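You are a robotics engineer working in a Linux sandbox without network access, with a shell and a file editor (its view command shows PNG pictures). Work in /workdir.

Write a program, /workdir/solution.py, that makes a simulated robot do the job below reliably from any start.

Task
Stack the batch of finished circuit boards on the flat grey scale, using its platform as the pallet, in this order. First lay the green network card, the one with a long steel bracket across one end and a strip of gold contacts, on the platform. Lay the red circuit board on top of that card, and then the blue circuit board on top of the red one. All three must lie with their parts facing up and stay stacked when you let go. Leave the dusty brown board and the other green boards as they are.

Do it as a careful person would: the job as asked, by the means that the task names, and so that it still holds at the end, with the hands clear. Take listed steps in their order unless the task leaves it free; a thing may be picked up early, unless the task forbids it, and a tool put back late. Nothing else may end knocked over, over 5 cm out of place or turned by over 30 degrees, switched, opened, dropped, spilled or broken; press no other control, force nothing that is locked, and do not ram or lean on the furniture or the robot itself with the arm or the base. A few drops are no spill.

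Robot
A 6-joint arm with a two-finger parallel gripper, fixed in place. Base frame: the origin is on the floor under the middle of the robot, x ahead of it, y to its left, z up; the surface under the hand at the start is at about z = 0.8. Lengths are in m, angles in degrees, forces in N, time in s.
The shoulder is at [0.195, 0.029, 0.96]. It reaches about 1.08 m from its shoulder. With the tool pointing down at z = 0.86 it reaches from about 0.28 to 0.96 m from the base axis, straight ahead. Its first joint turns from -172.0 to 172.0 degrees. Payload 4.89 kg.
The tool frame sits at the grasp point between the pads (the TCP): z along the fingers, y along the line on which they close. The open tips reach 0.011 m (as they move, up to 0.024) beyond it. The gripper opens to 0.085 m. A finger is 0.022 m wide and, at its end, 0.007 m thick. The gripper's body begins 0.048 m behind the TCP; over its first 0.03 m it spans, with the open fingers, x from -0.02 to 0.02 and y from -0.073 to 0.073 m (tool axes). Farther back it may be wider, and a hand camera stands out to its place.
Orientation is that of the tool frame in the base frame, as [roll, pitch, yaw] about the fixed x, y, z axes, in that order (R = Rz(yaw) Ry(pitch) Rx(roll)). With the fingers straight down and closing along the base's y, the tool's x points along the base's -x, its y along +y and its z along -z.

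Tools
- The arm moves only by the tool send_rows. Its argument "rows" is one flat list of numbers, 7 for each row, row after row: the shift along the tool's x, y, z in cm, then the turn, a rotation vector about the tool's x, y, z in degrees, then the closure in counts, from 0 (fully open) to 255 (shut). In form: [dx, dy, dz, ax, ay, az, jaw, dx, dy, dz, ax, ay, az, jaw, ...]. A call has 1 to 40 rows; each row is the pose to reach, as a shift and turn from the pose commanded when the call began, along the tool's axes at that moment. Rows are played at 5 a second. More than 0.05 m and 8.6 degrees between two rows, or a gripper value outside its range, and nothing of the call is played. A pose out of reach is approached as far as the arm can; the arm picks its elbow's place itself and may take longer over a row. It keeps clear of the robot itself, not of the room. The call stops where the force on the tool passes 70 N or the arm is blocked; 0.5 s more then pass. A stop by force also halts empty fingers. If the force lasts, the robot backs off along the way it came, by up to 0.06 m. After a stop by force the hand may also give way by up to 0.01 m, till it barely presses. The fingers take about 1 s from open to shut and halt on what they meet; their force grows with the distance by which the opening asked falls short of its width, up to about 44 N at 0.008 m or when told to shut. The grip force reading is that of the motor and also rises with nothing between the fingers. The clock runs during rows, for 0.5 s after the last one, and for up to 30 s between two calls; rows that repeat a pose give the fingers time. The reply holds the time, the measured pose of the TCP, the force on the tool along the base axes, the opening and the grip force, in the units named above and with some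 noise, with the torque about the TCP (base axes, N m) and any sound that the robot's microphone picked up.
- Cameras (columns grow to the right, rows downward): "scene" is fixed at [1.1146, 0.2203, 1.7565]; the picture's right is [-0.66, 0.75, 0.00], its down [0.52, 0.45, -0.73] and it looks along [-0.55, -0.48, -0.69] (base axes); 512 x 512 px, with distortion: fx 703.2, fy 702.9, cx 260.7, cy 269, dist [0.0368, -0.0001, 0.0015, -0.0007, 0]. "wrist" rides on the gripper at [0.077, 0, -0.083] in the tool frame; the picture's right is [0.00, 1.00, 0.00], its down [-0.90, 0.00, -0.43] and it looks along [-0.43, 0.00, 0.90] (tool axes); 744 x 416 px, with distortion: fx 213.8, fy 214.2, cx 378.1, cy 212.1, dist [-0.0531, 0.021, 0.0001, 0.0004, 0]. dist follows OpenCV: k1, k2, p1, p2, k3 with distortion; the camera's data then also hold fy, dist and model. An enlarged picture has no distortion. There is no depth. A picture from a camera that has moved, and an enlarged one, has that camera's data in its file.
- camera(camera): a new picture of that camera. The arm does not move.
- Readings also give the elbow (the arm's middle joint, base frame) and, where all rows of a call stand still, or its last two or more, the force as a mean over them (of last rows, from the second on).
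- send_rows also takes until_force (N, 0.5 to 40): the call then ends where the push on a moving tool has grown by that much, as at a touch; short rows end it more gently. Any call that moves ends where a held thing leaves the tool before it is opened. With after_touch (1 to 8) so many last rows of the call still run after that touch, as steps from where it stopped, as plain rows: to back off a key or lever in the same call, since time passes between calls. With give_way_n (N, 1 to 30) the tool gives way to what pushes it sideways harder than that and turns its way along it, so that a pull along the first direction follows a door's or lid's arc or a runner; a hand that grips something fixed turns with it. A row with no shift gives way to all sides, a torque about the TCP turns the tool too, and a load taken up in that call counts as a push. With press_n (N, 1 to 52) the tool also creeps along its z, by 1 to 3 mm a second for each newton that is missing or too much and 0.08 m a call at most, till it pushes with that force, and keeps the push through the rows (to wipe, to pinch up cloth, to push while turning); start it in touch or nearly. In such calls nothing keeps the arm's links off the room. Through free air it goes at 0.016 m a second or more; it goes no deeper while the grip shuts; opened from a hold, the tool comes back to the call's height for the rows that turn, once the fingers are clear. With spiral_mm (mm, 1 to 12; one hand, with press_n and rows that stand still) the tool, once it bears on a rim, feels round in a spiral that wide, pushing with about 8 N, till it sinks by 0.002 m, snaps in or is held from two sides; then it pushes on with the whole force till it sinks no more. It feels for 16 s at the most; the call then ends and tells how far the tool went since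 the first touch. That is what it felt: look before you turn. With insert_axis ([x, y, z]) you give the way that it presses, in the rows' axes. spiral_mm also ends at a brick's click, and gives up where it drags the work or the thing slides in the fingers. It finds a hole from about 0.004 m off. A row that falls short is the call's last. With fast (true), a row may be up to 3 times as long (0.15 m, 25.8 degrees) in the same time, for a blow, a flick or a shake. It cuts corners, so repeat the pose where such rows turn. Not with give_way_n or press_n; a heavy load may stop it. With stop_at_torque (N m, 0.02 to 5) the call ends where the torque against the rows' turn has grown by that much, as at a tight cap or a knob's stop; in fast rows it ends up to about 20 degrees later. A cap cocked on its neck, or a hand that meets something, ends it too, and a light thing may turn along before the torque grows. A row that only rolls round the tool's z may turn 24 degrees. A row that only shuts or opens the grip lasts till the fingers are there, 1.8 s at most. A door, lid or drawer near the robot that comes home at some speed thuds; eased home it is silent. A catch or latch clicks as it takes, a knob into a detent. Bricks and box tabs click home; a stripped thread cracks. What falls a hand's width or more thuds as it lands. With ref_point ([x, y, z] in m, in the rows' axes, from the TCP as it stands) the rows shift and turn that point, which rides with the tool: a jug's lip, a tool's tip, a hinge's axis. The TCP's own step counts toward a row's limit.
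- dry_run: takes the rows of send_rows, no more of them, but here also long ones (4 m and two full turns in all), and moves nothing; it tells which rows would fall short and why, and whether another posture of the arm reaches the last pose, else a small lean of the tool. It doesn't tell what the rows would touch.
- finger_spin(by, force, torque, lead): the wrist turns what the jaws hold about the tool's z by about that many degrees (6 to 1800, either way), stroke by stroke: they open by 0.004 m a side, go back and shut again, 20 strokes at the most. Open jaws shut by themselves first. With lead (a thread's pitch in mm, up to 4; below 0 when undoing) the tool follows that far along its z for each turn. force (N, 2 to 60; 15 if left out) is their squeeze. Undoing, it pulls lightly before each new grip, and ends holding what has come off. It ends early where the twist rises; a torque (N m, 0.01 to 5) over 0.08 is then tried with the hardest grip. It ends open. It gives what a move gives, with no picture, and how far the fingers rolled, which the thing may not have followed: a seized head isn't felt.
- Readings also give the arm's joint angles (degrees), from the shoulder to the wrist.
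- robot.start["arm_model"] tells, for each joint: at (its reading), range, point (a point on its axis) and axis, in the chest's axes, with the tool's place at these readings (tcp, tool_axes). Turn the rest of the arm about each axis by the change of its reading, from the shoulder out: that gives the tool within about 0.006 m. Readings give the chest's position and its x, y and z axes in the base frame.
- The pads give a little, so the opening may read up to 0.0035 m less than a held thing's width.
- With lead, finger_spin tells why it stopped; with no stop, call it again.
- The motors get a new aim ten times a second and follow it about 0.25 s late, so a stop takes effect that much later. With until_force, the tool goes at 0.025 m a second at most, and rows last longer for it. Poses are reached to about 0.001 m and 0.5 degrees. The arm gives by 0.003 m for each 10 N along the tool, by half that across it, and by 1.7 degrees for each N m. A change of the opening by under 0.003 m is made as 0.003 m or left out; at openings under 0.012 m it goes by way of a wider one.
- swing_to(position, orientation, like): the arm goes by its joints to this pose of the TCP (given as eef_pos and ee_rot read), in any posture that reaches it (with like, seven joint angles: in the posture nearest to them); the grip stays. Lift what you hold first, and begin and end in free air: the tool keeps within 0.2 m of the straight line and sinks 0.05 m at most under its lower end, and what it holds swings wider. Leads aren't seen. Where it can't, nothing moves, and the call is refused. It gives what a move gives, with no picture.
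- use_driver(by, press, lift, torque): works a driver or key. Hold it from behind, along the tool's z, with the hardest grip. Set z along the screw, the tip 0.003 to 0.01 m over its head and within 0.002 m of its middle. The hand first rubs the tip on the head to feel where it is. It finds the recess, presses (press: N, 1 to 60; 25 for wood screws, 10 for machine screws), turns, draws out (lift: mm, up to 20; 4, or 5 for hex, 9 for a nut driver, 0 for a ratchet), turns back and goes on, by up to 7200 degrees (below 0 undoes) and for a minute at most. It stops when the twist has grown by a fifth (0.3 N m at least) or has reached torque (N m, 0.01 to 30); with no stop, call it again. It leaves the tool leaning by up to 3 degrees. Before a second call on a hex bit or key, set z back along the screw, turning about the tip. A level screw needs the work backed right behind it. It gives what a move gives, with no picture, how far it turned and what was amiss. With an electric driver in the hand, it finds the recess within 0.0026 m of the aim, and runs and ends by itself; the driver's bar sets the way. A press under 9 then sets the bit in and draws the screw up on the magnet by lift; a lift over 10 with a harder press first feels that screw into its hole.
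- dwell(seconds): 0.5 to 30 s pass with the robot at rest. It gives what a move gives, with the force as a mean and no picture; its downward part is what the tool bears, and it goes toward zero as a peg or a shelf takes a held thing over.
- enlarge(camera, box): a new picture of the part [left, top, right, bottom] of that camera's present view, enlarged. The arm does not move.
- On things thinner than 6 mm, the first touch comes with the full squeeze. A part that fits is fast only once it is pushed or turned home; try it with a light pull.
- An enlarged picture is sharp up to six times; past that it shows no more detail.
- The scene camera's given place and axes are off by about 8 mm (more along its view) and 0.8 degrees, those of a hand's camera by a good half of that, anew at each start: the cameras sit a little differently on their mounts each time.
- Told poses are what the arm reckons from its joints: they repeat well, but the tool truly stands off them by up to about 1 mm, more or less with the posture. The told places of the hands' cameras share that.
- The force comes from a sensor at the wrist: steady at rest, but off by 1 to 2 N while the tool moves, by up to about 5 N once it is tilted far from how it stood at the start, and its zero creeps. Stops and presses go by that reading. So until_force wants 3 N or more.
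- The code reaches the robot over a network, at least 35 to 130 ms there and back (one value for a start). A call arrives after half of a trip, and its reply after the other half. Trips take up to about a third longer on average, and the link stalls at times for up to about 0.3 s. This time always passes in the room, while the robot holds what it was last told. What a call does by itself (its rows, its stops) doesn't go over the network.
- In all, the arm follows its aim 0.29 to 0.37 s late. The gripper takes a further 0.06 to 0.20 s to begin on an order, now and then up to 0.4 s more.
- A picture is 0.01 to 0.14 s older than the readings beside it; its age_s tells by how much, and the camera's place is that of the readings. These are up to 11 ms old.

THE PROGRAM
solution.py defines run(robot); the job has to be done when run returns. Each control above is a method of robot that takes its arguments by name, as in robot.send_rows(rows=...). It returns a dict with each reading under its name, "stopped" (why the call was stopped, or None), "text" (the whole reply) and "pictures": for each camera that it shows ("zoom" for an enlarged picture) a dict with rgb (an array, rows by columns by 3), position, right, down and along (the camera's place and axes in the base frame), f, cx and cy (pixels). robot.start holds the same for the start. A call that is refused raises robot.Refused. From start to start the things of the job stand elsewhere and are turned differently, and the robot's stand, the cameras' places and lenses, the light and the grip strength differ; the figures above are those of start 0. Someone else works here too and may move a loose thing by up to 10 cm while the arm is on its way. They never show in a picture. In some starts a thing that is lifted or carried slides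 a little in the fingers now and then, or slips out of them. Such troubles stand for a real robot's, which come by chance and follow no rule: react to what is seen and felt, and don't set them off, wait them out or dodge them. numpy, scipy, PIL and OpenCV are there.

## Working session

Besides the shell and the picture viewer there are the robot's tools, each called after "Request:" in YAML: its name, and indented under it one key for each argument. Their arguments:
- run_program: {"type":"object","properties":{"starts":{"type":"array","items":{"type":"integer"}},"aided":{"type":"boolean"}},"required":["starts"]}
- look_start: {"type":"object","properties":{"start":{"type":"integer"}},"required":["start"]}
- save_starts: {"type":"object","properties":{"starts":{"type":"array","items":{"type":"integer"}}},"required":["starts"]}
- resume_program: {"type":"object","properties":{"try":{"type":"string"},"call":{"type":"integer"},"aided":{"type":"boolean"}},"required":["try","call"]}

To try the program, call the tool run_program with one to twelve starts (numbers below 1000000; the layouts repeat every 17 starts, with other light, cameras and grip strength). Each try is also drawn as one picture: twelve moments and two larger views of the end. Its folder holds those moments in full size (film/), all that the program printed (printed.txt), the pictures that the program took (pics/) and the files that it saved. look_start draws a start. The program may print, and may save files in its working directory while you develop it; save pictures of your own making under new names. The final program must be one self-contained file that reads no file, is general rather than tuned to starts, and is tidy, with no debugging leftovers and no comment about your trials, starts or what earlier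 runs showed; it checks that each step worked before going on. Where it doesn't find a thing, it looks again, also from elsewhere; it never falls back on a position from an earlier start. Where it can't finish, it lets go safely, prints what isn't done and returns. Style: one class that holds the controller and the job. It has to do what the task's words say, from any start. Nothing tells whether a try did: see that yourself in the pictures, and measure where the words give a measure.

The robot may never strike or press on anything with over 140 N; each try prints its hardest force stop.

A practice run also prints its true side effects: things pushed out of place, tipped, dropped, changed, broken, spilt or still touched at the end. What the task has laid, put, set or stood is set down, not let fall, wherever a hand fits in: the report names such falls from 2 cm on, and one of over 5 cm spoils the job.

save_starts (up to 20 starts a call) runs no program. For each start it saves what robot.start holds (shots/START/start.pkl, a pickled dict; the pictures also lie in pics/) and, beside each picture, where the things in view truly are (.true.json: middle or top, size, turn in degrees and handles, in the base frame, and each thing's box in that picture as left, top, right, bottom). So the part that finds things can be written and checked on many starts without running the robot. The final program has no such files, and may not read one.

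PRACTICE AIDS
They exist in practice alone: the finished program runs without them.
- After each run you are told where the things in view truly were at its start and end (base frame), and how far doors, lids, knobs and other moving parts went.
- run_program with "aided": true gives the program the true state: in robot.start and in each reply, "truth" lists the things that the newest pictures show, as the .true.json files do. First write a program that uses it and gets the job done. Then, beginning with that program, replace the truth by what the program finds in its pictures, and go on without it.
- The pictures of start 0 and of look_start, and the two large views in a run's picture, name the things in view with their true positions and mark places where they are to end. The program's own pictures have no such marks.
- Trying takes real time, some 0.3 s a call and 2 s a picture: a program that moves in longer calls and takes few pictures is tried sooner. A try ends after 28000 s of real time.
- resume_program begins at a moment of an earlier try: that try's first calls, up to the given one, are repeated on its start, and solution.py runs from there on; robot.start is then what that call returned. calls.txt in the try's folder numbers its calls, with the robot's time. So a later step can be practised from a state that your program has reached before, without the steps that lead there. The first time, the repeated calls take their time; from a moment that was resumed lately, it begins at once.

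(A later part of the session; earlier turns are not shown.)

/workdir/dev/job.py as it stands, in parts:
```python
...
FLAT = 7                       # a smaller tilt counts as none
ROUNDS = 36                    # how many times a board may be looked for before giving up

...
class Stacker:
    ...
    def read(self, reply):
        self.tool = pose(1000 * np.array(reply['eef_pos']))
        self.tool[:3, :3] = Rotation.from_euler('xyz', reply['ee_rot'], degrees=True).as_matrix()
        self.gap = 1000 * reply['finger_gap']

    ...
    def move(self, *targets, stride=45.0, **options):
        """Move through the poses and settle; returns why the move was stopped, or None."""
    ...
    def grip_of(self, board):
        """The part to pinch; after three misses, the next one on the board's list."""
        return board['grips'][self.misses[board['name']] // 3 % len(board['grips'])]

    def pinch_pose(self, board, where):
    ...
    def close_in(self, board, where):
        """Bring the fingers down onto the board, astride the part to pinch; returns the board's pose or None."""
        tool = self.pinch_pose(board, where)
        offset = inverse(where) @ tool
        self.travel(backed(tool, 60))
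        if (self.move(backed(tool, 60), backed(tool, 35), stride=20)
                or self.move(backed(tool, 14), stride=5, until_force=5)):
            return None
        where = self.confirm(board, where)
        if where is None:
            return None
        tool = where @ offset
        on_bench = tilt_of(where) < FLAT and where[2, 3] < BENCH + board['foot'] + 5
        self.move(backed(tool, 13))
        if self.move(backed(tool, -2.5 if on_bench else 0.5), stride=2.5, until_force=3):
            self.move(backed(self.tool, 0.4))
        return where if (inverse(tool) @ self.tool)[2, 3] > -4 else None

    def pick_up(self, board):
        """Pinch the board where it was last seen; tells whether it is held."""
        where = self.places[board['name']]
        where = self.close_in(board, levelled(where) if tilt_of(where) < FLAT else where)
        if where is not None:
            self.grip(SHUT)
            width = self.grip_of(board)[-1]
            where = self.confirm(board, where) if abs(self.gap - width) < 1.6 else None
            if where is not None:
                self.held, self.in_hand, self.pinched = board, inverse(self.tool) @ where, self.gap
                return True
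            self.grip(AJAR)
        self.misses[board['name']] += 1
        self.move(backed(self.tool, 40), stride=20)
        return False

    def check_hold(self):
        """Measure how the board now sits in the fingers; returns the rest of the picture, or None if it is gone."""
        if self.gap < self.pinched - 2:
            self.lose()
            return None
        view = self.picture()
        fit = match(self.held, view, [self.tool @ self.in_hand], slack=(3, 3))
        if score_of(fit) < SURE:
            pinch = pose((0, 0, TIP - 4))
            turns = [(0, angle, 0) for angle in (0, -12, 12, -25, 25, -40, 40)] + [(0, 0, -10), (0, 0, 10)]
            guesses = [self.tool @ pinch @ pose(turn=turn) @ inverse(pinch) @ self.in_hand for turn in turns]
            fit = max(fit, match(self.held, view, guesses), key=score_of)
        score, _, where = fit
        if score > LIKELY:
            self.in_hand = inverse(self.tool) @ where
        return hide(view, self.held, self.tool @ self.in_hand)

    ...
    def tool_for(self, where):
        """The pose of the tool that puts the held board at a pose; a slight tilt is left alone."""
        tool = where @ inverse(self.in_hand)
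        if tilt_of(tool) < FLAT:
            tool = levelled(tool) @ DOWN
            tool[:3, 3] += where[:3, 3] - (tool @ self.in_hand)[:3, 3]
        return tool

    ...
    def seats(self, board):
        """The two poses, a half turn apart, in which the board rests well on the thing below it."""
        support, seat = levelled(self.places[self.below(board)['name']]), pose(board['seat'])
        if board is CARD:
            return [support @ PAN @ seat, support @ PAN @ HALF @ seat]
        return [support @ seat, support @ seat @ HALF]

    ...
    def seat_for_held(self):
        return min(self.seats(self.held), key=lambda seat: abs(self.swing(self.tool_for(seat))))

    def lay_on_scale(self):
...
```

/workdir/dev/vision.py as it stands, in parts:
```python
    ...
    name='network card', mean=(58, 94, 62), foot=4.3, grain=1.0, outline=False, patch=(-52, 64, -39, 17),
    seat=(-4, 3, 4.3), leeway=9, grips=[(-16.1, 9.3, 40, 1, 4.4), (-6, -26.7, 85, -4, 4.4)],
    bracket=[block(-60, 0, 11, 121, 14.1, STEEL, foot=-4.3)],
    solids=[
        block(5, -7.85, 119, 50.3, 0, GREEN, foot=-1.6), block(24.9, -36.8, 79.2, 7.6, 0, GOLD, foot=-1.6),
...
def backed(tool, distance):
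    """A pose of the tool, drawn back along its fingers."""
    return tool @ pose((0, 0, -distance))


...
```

View /tmp/v/a.png

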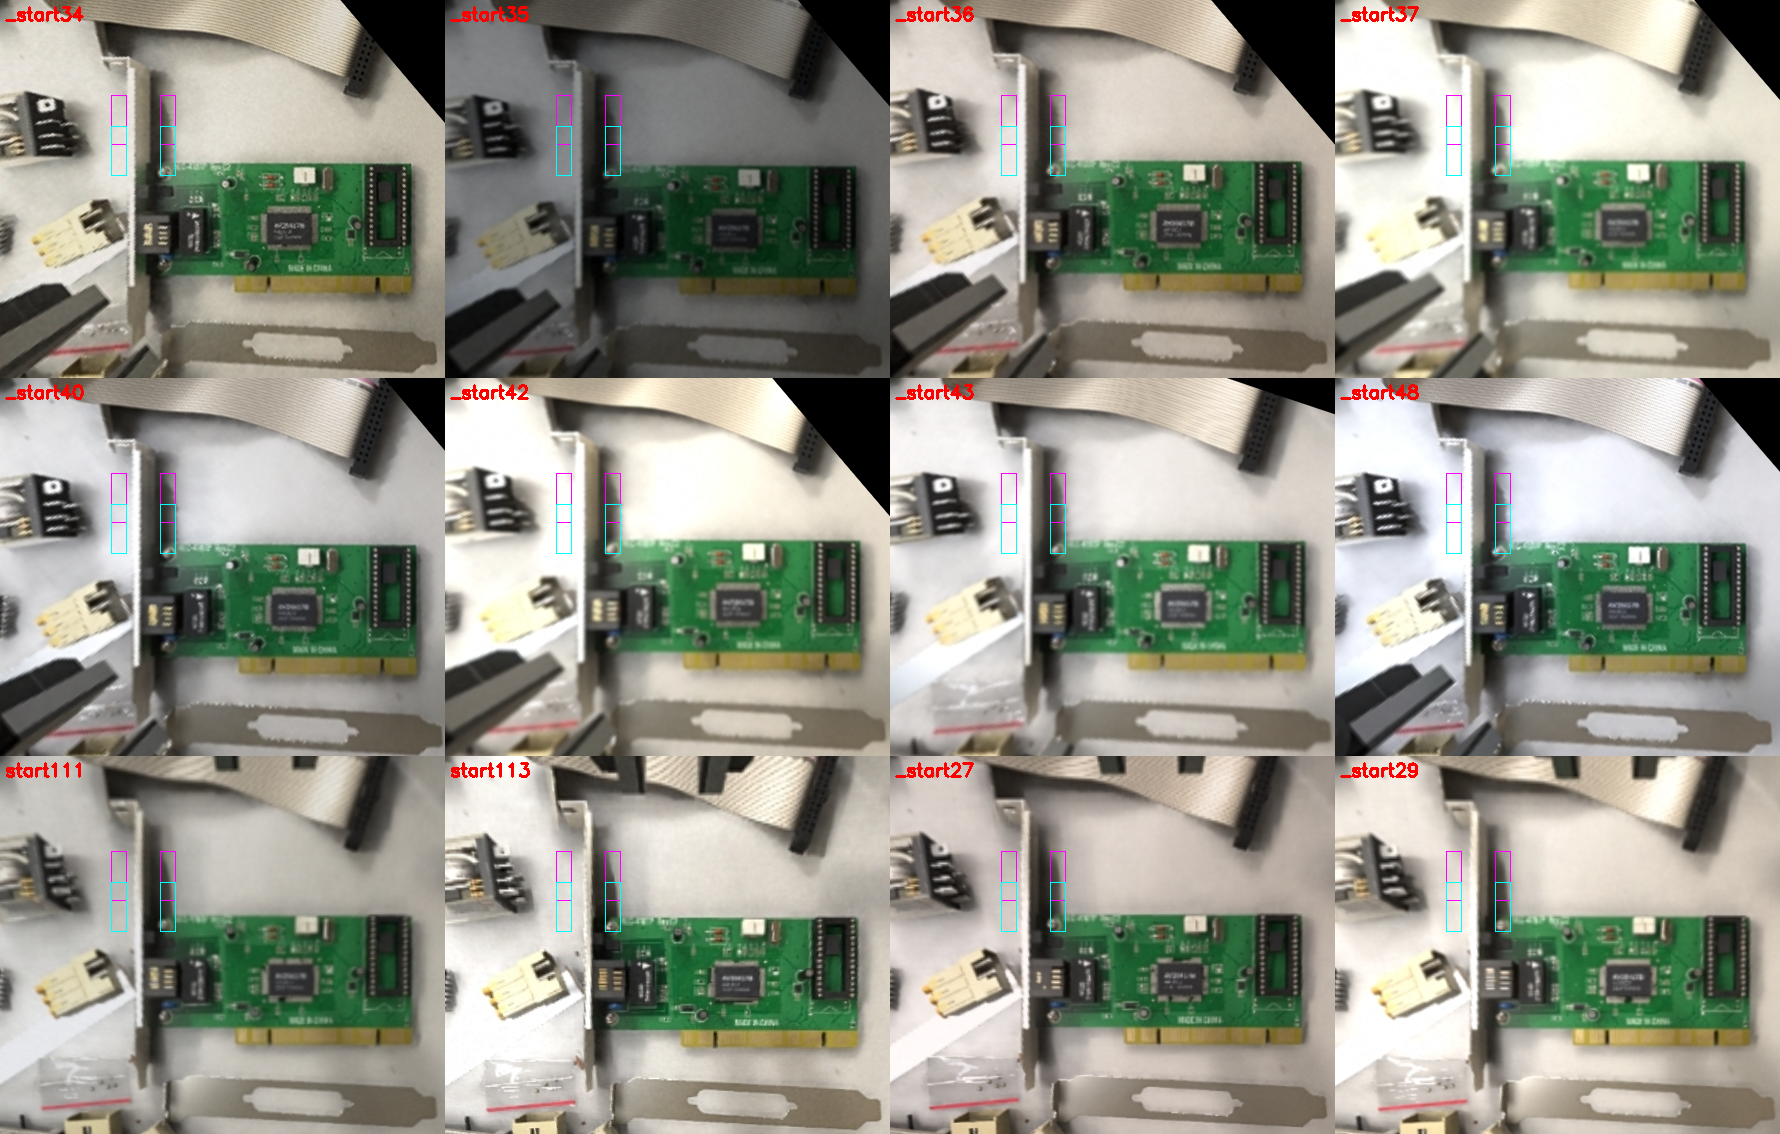

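```bash
cd /workdir && grep -h "   gap" runs/02[78]*/log.txt | awk '{printf "%.1f/%.1f ", $4,$5}'; echo; grep -h -B3 "slipped" runs/02[23]*/log.txt | grep -o "gap [-0-9.e]*" | sort | uniq -c; cat runs/028_start30/log.txt | cut -c1-170 | sed -n 1,60p
```

```text
0.8/0.8 0.8/0.8 0.8/0.8 0.8/0.8 0.6/0.6 0.6/0.6 0.6/0.6 0.6/0.6 0.8/0.8 0.8/0.8 0.8/0.8 0.8/0.8 0.7/0.7 0.7/0.7 0.7/0.7 0.7/0.7 0.8/0.8 0.8/0.8 0.8/0.8 0.8/0.8 0.7/0.7 0.7/0.7 0.7/0.7 0.7/0.7 0.0/0.8 0.8/0.8 0.8/0.8 0.8/0.8 0.8/0.8 0.8/0.8 0.0/0.8 0.8/0.8 0.8/0.8 0.8/0.8 0.8/0.8 
     12 gap 0.0
      6 gap 0.0147
      9 gap 0.0148
      8 gap 0.0149
  1.9 c1    rows 2 z1001.8 F -0.01 gap 0.0144    
 23.0 c13 cal [ 3.8 -4.2  1.6] [-0.07  0.46 -0.23] 1212
 23.0 c13 find scale
 23.0 c13    match scal v3 3 0.66 0.96 (-82.4 -480.8 821.2 y45.1 t0.6) dT(-528.4 -218.8 y90.1; z809 t0)
 23.0 c13    match scal v5 3 0.04 1.00 (587.4 -894.7 811.4 y-135.6 t1.1) dT(141.4 -632.7 y-90.6; z809 t0)
 23.0 c13    match scal v7 3 0.20 1.00 (796.8 -304.8 815.5 y-45.6 t7.0) dT(350.8 -42.8 y-0.6; z809 t0)
 23.0 c13    match scal v9 3 0.91 0.68 (449.9 -264.4 822.5 y-45.3 t1.0) dT(3.9 -2.4 y-0.3; z809 t0)
 23.0 c13    match scal v11 3 0.93 1.00 (445.6 -261.2 816.4 y-44.9 t0.3) dT(-0.4 0.8 y0.1; z809 t0)
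 23.0 c13    match scal v13 3 0.56 0.98 (76.9 -339.5 820.4 y-133.1 t3.3) dT(-369.1 -77.5 y-88.1; z809 t0)
 44.7 c15    match scal v15 2 0.82 0.98 (445.7 -261.5 816.7 y-44.9 t0.3) dT(-0.3 0.5 y0.1; z809 t0)
 44.7 c15 find network card
 44.7 c15    match netw v3 3 0.24 1.00 (474.3 -546.1 808.2 y-45.2 t1.0) dT(-310.7 -126.1 y1.8; z811 t0)
 44.7 c15    match netw v5 3 0.28 0.85 (465.1 -539.3 809.9 y-44.9 t1.5) dT(-319.9 -119.3 y2.1; z811 t0)
 44.7 c15    match netw v7 3 0.68 1.00 (783.7 -421.5 807.1 y-46.6 t1.1) dT(-1.3 -1.5 y0.4; z811 t0)
 44.7 c15    match netw v9 3 0.77 1.00 (785.4 -421.3 805.5 y-46.6 t1.2) dT(0.4 -1.3 y0.4; z811 t0)
 44.7 c15    match netw v11 3 0.21 1.00 (229.5 -427.8 802.5 y-67.5 t0.5) dT(-555.5 -7.8 y-20.5; z811 t0)
 44.7 c15    match netw v13 3 0.24 1.00 (547.2 -621.3 804.1 y-47.4 t2.5) dT(-237.8 -201.3 y-0.4; z811 t0)
 67.7 c17    match netw v17 1 0.79 1.00 (784.8 -421.0 806.8 y-46.9 t2.1) dT(-0.2 -1.0 y0.1; z811 t0)
 67.7 c17 pick_up network card
 73.5 c20    rows 7 z844.2 F 0.35 gap 0.0144    
 73.5 c21    match netw v21 1 0.79 1.00 (784.7 -420.8 806.8 y-46.7 t1.3) dT(-0.3 -0.8 y0.3; z811 t0)
 77.6 c23    rows 9 z827.5 F 0.1 gap 0.0144    
 79.2 c24    rows 2 z827.5 F 0.15 gap 0.0008    
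 79.2 c25    match netw v25 1 0.78 0.98 (784.0 -420.3 806.8 y-46.6 t1.2) dT(0.0 -0.3 y0.4; z811 t0)
 79.2 c25 haul (459.2 -279.1 841.0 y135.1 t0.0)
 79.2 c25    route [[784, -420, 846], [720, -324, 861], [660, -240, 840], [591, -192, 846], [520, -220, 846], [459, -279, 838]]
 81.2 c26    gap 0.8 0.8
 81.2 c27    match netw v27 1 0.79 0.98 (783.7 -420.1 850.4 y-46.6 t1.6) dT(-0.3 -0.1 y0.4; z854 t0)
 81.2 c27    hand change [-0.  -0.4  0.1] [ 0.2  1.6 -0. ]
 83.8 c28    rows 21 z881.5 F 0.4 gap 0.0 e commanded pose is now the measured one   
 84.9 c29    gap 0.0 0.8
 84.9 c29 >> The network card slipped out of the fingers.
 87.7 c31    rows 2 z890.1 F -0.33 gap 0.0148    
 90.4 c33    match scal v33 2 0.82 0.99 (445.6 -261.6 816.7 y-44.9 t0.4) dT(-0.4 0.4 y0.1; z809 t0)
 90.4 c33 find network card
 93.4 c35    match netw v35 1 0.03 1.00 (705.3 -302.2 809.8 y-93.0 t1.3) dT(10.3 54.8 y-32.0; z820 t13)
 93.4 c35    match netw v35 4 0.77 1.00 (696.0 -355.9 815.9 y-60.5 t12.6) dT(1.0 1.1 y0.5; z820 t13)
 98.6 c37    match netw v37 1 0.79 1.00 (696.1 -356.6 815.3 y-60.0 t12.1) dT(1.1 0.4 y1.0; z820 t13)
 98.6 c37 pick_up network card
104.4 c40    rows 7 z862.0 F -1.07 gap 0.0148    
104.4 c41    match netw v41 1 0.79 1.00 (695.2 -356.2 816.0 y-59.7 t13.3) dT(0.2 0.8 y1.3; z820 t13)
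108.2 c43    rows 7 z851.7 F -1.1 gap 0.0148    
109.5 c44    rows 2 z851.1 F -0.76 gap 0.0008    
109.5 c45    match netw v45 1 0.78 0.99 (695.3 -355.9 816.1 y-59.3 t13.6) dT(0.3 1.1 y1.7; z820 t13)
109.5 c45 haul (459.2 -279.1 841.0 y135.1 t0.0)
109.5 c45    route [[695, -355, 867], [679, -289, 859], [628, -211, 846], [568, -192, 846], [510, -230, 846], [459, -279, 838]]
111.7 c46    gap 0.8 0.8
111.7 c47    match netw v47 1 0.78 0.99 (695.4 -354.9 869.6 y-58.7 t14.5) dT(0.4 1.1 y2.3; z873 t14)
111.7 c47    hand change [-0.2  0.1 -2. ] [0.1 2.1 0. ]
119.4 c49    gap 0.8 0.8
119.4 c50    match netw v50 1 0.71 0.99 (460.5 -281.2 839.4 y135.3 t4.1) dT(1.5 0.8 y0.3; z843 t4)
119.4 c50    hand change [-1.6 -0.1 -2.3] [ 2.8 -0.  -0.1]
119.4 c50 set_down (459.2 -279.1 821.0 y135.1 t0.0)
121.1 c51    gap 0.8 0.8
121.1 c52    match netw v52 1 0.71 0.99 (459.4 -279.3 838.7 y135.3 t3.9) dT(1.4 0.7 y0.3; z842 t3)
121.1 c52    hand change [ 0.1  0.2 -0.3] [0.3 0.1 0. ]
122.8 c53    gap 0.8 0.8
122.8 c54    match netw v54 1 0.71 0.99 (458.7 -279.5 826.9 y134.7 t4.1) dT(0.7 0.5 y0.7; z831 t4)
122.8 c54    hand change [ 0.   0.3 -0.4] [ 0.  -0.2 -0. ]
125.8 c56    rows 21 z854.6 F 0.2 gap 0.0008 row's line, as far along as the tool got   
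```

```bash
cd /workdir && cp dev/job.py dev/job_v1.py && cp dev/vision.py dev/vision_v1.py && python - <<'E'
import re
v=open('dev/vision.py').read()
old="    seat=(-4, 3, 4.3), leeway=9, grips=[(-16.1, 9.3, 40, 1, 4.4), (-6, -26.7, 85, -4, 4.4)],\n"
new="    seat=(-4, 3, 4.3), leeway=9,\n    grips=[(-55.5, 33, -90, 0, 0.8), (-16.1, 9.3, 40, 1, 4.4), (-6, -26.7, 85, -4, 4.4)],\n"
assert old in v; open('dev/vision.py','w').write(v.replace(old,new))
j=open('dev/job.py').read()
def rep(a,b):
    global j
    assert j.count(a)==1,a
    j=j.replace(a,b)
rep("if abs(self.gap - width) < 1.6 else None","if abs(self.gap - width) < min(1.6, 0.6 * width) else None")
rep("if self.gap < self.pinched - 2:","if self.gap < self.pinched / 2:")
rep("""        return min(self.seats(self.held), key=lambda seat: abs(self.swing(self.tool_for(seat))))
""","""        \"\"\"The seat that takes the least turning, of those that leave the last joint well inside its range.\"\"\"
        def cost(seat):
            swing = self.swing(self.tool_for(seat))
            return abs(swing - self.swing(self.tool)) + 10 * max(0, abs(swing) - 140)
        return min(self.seats(self.held), key=cost)
""")
rep("""                or self.move(backed(tool, 14), stride=5, until_force=5)):
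            return None
""","""                or self.move(backed(tool, 14), stride=5, until_force=5)):
            self.misses[board['name']] += PATIENCE - 1
            return None
""")
rep("""        \"\"\"The part to pinch; after three misses, the next one on the board's list.\"\"\"
        return board['grips'][self.misses[board['name']] // 3 % len(board['grips'])]
""","""        \"\"\"The part to pinch; after some misses, or one blocked approach, the next one on the board's list.\"\"\"
        return board['grips'][self.misses[board['name']] // PATIENCE % len(board['grips'])]
""")
rep("ROUNDS = 36 ","PATIENCE = 3                   # how many misses it takes to give up on one way of pinching a board\nROUNDS = 36 ")
open('dev/job.py','w').write(j)
E
grep -n "swing\|haul" runs/028_start27/log.txt | head; grep -h "^.*haul" runs/02[23]*/log.txt | head -20; dev/build
```

```text
25: 80.5 c25 haul (527.8 -198.1 841.1 y-44.9 t0.0)
 89.3 c27 haul (493.5 -243.0 841.6 y135.1 t0.0)
153.7 c55 haul (424.4 -337.2 857.9 y-44.6 t0.0)
211.1 c80 haul (434.9 -342.3 868.8 y135.5 t0.0)
 90.2 c27 haul (493.1 -243.4 841.5 y135.1 t0.0)
157.4 c56 haul (423.5 -337.9 858.0 y-44.7 t0.0)
216.1 c82 haul (434.0 -343.7 868.5 y135.7 t0.0)
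 90.1 c27 haul (458.7 -279.4 841.1 y135.1 t0.0)
156.4 c55 haul (388.7 -371.2 858.2 y-44.9 t0.0)
230.4 c90 haul (398.7 -376.6 868.2 y135.6 t0.0)
 88.2 c27 haul (493.9 -242.8 841.6 y135.1 t0.0)
153.2 c56 haul (423.1 -340.0 858.4 y-44.8 t0.0)
209.5 c82 haul (432.7 -345.3 868.6 y135.1 t0.0)
 86.5 c26 haul (494.4 -173.8 840.8 y135.1 t0.0)
149.3 c54 haul (423.6 -266.3 857.7 y-45.0 t0.0)
204.2 c79 haul (434.5 -272.0 868.5 y135.1 t0.0)
 89.2 c26 haul (529.1 -207.7 841.2 y135.0 t0.0)
122.0 c44 haul (529.1 -207.7 841.2 y135.0 t0.0)
200.6 c81 haul (459.1 -301.5 857.9 y-44.9 t0.0)
256.4 c107 haul (468.6 -306.8 869.0 y134.9 t0.0)
288.8 c127 haul (468.6 -306.8 869.0 y134.9 t0.0)
```

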